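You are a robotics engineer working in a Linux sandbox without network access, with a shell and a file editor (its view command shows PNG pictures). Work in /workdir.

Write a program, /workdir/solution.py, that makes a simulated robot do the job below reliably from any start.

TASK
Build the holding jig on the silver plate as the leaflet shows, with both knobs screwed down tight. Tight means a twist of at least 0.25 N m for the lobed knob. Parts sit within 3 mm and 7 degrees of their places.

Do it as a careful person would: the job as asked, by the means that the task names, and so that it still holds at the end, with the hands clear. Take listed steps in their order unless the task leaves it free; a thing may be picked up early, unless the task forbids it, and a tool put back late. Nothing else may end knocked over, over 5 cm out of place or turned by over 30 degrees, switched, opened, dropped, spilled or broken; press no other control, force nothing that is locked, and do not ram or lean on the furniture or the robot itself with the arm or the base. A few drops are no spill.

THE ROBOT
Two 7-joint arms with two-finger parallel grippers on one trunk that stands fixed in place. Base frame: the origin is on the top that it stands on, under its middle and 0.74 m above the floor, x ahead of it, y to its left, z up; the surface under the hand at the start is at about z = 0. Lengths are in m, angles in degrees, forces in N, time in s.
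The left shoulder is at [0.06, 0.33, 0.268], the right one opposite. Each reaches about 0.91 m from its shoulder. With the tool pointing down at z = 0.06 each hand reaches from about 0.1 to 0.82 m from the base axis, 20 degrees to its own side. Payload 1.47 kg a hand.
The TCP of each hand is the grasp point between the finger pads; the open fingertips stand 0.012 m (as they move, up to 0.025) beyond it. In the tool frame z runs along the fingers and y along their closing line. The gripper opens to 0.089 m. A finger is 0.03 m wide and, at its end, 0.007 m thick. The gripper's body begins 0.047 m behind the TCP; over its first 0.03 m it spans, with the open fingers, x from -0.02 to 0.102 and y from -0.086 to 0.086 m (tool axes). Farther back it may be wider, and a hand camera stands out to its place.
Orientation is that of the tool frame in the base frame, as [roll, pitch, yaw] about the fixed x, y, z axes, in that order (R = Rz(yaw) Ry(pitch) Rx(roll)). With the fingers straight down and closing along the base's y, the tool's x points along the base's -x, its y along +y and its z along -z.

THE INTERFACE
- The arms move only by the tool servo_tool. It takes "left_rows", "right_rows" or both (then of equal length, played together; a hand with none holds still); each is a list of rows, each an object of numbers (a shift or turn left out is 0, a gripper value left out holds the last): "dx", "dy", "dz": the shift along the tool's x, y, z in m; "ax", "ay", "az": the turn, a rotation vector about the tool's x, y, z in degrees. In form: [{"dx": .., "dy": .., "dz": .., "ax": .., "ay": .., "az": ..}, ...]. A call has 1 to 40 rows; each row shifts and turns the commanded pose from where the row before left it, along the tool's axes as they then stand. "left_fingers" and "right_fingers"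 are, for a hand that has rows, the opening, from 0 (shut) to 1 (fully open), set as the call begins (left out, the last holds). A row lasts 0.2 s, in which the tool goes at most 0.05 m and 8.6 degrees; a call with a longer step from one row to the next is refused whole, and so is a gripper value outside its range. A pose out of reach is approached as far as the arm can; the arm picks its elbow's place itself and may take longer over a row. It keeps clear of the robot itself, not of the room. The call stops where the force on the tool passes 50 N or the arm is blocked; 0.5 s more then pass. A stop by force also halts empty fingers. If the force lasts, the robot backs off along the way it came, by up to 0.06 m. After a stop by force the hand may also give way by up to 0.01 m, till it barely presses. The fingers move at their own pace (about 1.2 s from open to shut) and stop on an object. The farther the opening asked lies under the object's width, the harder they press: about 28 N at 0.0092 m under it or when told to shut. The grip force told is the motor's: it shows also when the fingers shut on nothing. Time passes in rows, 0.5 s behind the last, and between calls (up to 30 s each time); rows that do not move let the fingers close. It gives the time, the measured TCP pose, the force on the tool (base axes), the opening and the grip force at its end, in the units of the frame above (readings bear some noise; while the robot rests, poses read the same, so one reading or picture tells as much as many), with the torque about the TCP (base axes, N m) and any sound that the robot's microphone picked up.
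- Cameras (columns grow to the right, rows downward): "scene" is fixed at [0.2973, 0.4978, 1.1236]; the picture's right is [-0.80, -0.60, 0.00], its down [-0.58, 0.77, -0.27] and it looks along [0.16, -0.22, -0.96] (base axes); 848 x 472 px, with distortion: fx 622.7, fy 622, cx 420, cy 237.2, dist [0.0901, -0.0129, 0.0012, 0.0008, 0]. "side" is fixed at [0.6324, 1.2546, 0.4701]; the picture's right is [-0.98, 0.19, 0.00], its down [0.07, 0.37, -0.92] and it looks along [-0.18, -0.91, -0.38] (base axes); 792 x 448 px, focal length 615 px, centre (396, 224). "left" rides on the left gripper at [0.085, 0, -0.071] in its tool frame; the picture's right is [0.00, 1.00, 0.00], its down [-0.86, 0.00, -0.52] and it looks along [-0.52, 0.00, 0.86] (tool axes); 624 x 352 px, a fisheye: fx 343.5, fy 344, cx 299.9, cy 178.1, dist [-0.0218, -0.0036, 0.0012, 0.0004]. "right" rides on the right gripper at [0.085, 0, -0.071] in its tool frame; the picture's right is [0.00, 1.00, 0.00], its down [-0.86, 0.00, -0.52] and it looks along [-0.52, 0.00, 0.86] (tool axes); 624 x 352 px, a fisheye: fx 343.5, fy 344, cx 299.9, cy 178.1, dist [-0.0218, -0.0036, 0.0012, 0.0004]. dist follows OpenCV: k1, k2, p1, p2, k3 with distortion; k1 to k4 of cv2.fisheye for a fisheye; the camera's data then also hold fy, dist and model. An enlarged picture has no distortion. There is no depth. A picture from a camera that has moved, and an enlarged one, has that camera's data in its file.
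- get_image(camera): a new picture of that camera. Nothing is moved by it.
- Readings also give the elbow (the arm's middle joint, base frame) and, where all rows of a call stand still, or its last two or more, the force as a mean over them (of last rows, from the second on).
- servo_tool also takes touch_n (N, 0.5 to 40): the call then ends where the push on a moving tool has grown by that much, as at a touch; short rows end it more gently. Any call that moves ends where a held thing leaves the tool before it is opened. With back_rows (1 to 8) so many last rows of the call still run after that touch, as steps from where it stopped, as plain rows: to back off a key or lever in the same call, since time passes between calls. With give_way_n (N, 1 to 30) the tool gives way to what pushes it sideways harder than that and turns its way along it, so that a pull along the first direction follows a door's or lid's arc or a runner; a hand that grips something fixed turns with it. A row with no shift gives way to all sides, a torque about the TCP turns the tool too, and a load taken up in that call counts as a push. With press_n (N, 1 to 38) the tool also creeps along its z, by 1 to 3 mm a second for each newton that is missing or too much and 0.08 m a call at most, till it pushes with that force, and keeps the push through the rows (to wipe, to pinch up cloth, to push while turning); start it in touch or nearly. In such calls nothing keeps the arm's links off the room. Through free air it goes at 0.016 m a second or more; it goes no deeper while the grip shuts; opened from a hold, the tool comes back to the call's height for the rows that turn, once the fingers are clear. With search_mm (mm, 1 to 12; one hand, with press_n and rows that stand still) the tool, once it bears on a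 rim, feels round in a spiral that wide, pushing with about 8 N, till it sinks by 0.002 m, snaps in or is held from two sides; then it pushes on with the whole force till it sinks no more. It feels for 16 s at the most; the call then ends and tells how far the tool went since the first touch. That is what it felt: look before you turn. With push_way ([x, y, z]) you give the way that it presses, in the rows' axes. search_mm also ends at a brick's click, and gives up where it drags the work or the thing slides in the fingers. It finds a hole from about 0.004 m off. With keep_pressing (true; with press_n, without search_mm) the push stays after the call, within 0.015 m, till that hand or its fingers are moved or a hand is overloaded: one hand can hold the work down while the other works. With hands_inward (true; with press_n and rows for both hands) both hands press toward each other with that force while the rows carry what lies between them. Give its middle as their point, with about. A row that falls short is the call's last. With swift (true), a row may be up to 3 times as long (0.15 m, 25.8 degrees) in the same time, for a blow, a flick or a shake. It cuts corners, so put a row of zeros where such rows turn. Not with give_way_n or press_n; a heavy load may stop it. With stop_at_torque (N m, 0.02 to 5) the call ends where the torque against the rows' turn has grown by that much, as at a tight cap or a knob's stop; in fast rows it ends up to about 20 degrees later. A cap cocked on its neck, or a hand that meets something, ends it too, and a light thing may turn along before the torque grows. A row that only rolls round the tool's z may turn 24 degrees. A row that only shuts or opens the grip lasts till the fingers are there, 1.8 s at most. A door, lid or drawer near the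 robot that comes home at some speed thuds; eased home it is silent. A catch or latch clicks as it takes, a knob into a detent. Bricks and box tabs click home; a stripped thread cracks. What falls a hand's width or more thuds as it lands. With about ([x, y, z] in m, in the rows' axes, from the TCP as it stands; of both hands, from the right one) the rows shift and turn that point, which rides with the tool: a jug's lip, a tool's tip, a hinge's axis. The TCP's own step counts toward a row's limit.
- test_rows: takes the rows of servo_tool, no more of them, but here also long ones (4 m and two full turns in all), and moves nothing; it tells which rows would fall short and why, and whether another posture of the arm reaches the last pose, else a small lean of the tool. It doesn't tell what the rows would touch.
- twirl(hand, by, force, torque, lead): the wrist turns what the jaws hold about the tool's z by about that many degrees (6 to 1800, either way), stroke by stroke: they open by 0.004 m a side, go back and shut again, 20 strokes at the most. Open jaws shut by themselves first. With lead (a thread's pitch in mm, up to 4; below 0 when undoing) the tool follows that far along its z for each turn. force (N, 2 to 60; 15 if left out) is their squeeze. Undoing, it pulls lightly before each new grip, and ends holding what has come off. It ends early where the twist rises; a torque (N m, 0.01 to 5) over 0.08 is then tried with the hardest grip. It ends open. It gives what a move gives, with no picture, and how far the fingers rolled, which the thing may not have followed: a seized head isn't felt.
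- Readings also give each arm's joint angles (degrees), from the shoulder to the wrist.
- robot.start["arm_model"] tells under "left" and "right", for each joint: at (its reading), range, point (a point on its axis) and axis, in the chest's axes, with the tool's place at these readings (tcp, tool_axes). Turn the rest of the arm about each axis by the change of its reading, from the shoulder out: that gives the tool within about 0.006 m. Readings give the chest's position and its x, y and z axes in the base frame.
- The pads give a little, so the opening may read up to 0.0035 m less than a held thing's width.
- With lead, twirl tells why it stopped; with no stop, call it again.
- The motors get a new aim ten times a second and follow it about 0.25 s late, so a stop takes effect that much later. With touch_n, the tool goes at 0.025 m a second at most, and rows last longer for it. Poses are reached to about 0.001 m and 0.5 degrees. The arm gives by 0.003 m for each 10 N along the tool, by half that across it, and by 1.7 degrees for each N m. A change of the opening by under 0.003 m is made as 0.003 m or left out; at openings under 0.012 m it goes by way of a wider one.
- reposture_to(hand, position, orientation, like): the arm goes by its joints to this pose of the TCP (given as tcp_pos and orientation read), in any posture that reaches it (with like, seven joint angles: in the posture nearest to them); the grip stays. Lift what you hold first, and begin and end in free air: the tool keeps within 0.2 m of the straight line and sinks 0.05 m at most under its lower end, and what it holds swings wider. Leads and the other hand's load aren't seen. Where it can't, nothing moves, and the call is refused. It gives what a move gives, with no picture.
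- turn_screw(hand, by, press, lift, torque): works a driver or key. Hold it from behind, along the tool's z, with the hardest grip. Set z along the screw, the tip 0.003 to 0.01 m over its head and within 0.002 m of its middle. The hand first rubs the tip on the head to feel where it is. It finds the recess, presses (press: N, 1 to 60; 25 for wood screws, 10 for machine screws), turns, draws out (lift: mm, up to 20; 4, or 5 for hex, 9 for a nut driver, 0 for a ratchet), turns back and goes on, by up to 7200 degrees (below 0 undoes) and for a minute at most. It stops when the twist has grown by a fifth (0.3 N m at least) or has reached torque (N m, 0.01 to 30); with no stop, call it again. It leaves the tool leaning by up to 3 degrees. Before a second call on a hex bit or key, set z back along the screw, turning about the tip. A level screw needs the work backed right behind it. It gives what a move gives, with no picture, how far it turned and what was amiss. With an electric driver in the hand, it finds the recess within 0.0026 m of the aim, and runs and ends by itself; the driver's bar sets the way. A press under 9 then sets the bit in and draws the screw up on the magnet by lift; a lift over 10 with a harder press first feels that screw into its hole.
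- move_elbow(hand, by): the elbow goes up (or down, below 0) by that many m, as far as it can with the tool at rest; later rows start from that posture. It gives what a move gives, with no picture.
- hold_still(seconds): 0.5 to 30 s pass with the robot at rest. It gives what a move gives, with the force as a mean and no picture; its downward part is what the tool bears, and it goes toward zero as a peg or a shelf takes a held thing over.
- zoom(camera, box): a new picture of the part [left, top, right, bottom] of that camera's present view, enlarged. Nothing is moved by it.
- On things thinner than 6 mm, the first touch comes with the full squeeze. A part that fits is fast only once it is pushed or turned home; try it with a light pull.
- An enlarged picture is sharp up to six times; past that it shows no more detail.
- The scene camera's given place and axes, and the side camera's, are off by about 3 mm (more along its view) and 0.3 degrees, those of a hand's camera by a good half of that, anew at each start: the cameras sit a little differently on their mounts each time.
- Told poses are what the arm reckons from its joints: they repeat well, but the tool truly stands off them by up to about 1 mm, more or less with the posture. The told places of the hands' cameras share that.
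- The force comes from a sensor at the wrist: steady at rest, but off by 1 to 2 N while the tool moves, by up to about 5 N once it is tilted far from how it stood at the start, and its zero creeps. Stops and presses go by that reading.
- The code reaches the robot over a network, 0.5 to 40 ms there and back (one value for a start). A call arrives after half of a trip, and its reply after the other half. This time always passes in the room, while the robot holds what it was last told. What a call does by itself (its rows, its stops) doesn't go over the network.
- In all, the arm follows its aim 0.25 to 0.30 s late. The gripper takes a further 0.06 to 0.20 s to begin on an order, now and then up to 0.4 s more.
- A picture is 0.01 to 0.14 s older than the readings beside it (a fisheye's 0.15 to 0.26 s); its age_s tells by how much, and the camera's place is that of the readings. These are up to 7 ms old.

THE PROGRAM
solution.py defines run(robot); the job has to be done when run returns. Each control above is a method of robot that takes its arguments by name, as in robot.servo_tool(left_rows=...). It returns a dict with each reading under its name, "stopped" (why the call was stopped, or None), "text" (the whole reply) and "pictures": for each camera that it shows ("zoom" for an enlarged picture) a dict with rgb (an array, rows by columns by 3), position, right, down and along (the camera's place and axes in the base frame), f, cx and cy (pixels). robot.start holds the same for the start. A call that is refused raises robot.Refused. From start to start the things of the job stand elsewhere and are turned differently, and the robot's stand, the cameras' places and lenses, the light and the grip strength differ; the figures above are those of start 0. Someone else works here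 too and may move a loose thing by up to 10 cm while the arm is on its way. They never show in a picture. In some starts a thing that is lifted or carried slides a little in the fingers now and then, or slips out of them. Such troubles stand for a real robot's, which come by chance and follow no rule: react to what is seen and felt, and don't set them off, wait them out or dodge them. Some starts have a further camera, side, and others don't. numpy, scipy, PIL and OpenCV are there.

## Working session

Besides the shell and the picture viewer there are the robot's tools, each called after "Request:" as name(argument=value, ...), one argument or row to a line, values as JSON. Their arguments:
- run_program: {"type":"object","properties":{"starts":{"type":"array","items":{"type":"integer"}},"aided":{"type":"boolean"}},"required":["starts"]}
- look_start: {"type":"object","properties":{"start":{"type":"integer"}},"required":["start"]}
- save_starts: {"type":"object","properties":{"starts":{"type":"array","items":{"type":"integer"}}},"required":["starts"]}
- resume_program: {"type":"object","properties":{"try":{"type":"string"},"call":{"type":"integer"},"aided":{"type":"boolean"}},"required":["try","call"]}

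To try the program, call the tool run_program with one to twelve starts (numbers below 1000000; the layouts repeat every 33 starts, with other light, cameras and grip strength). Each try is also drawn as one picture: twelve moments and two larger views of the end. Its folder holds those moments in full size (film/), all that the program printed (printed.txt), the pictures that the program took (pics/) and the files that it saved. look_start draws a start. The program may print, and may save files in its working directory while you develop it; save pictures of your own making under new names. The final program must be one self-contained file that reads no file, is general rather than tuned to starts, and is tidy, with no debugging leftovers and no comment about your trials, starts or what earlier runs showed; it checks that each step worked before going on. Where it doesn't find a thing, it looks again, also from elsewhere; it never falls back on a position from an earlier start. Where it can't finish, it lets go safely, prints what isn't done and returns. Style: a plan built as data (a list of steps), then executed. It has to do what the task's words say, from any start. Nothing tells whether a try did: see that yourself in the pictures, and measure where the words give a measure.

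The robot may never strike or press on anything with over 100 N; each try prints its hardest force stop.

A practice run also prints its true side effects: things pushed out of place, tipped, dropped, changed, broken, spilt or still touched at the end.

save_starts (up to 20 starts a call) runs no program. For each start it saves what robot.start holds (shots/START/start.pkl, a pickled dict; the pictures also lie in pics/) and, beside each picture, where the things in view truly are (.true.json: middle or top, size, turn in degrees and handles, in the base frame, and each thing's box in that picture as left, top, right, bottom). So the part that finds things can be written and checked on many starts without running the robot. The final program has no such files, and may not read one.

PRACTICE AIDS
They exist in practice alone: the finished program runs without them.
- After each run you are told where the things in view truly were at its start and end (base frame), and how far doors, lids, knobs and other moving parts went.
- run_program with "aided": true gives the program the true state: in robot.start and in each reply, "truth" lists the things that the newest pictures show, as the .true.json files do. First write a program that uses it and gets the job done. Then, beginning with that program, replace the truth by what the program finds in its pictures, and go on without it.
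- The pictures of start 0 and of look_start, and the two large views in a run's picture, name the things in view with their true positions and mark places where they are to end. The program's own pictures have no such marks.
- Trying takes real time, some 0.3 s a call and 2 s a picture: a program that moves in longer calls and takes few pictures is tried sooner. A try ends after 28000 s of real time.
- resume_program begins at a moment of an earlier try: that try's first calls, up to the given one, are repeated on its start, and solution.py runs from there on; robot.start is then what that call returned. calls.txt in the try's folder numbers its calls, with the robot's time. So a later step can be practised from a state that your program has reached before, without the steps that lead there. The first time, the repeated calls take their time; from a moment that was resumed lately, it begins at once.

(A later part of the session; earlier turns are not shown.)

View /workdir/v/final_scenes.png

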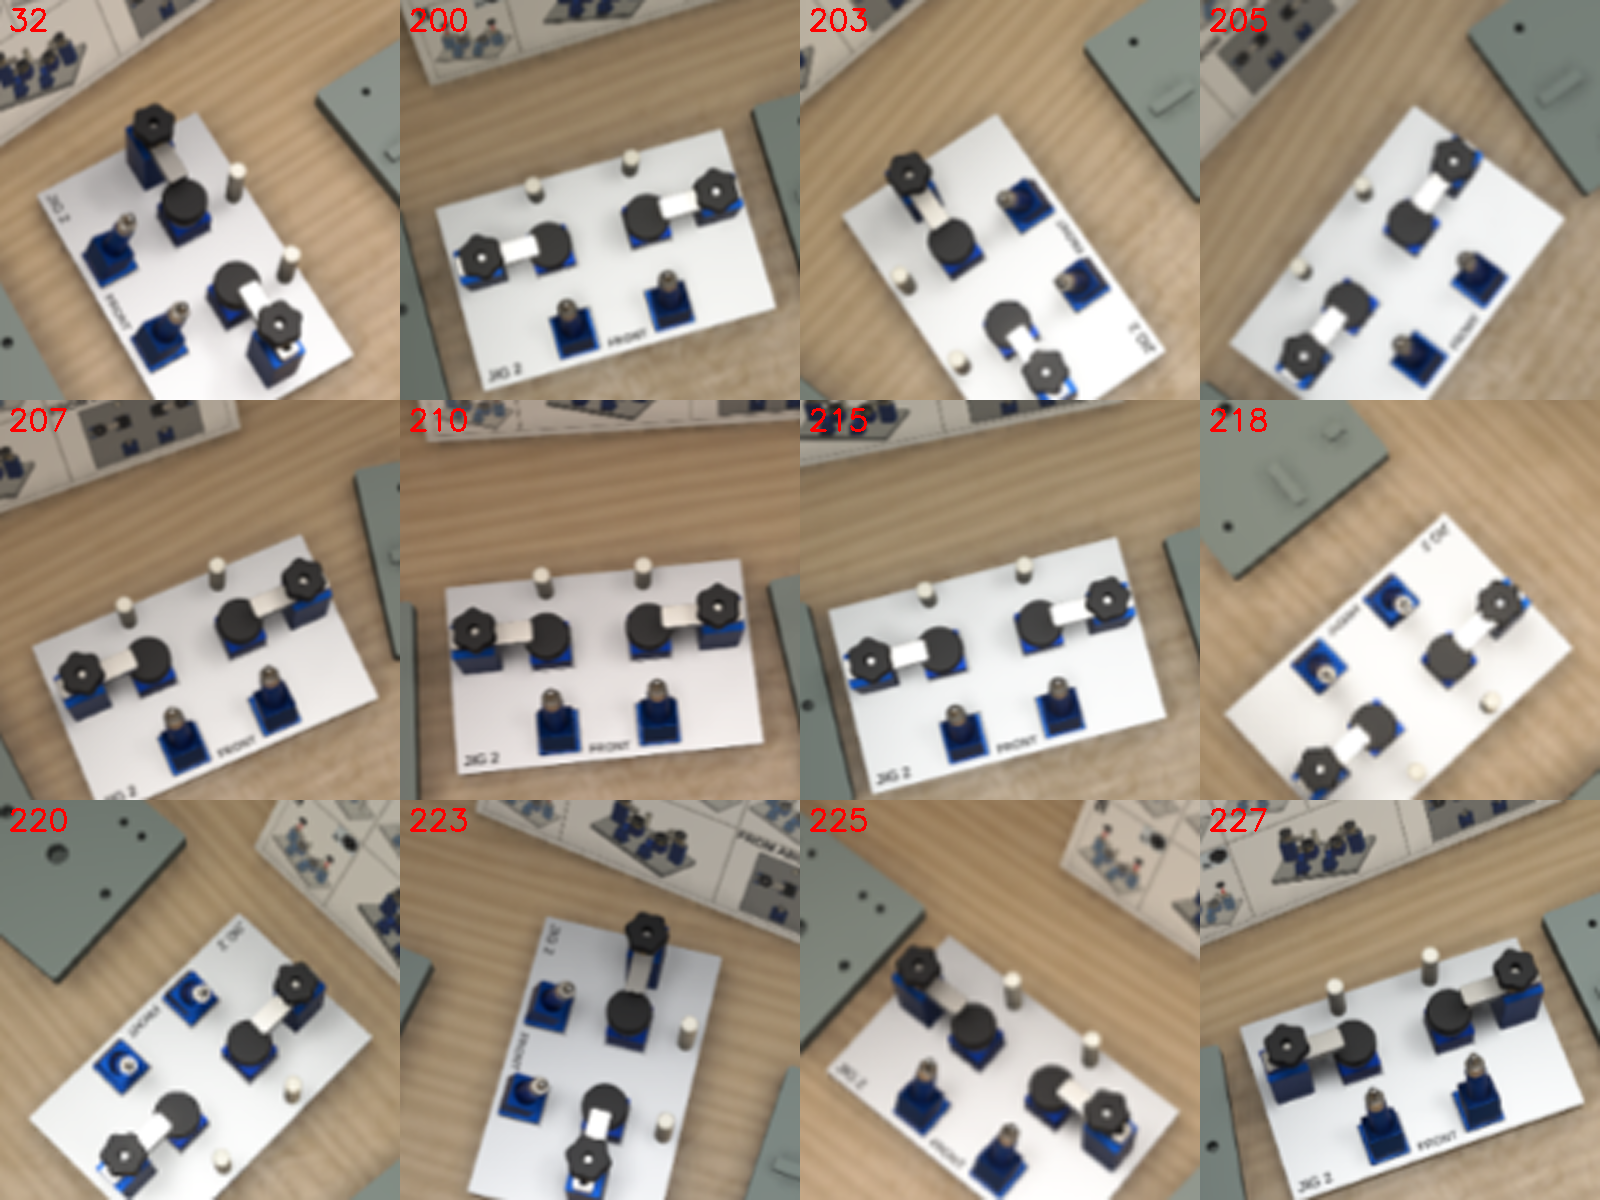

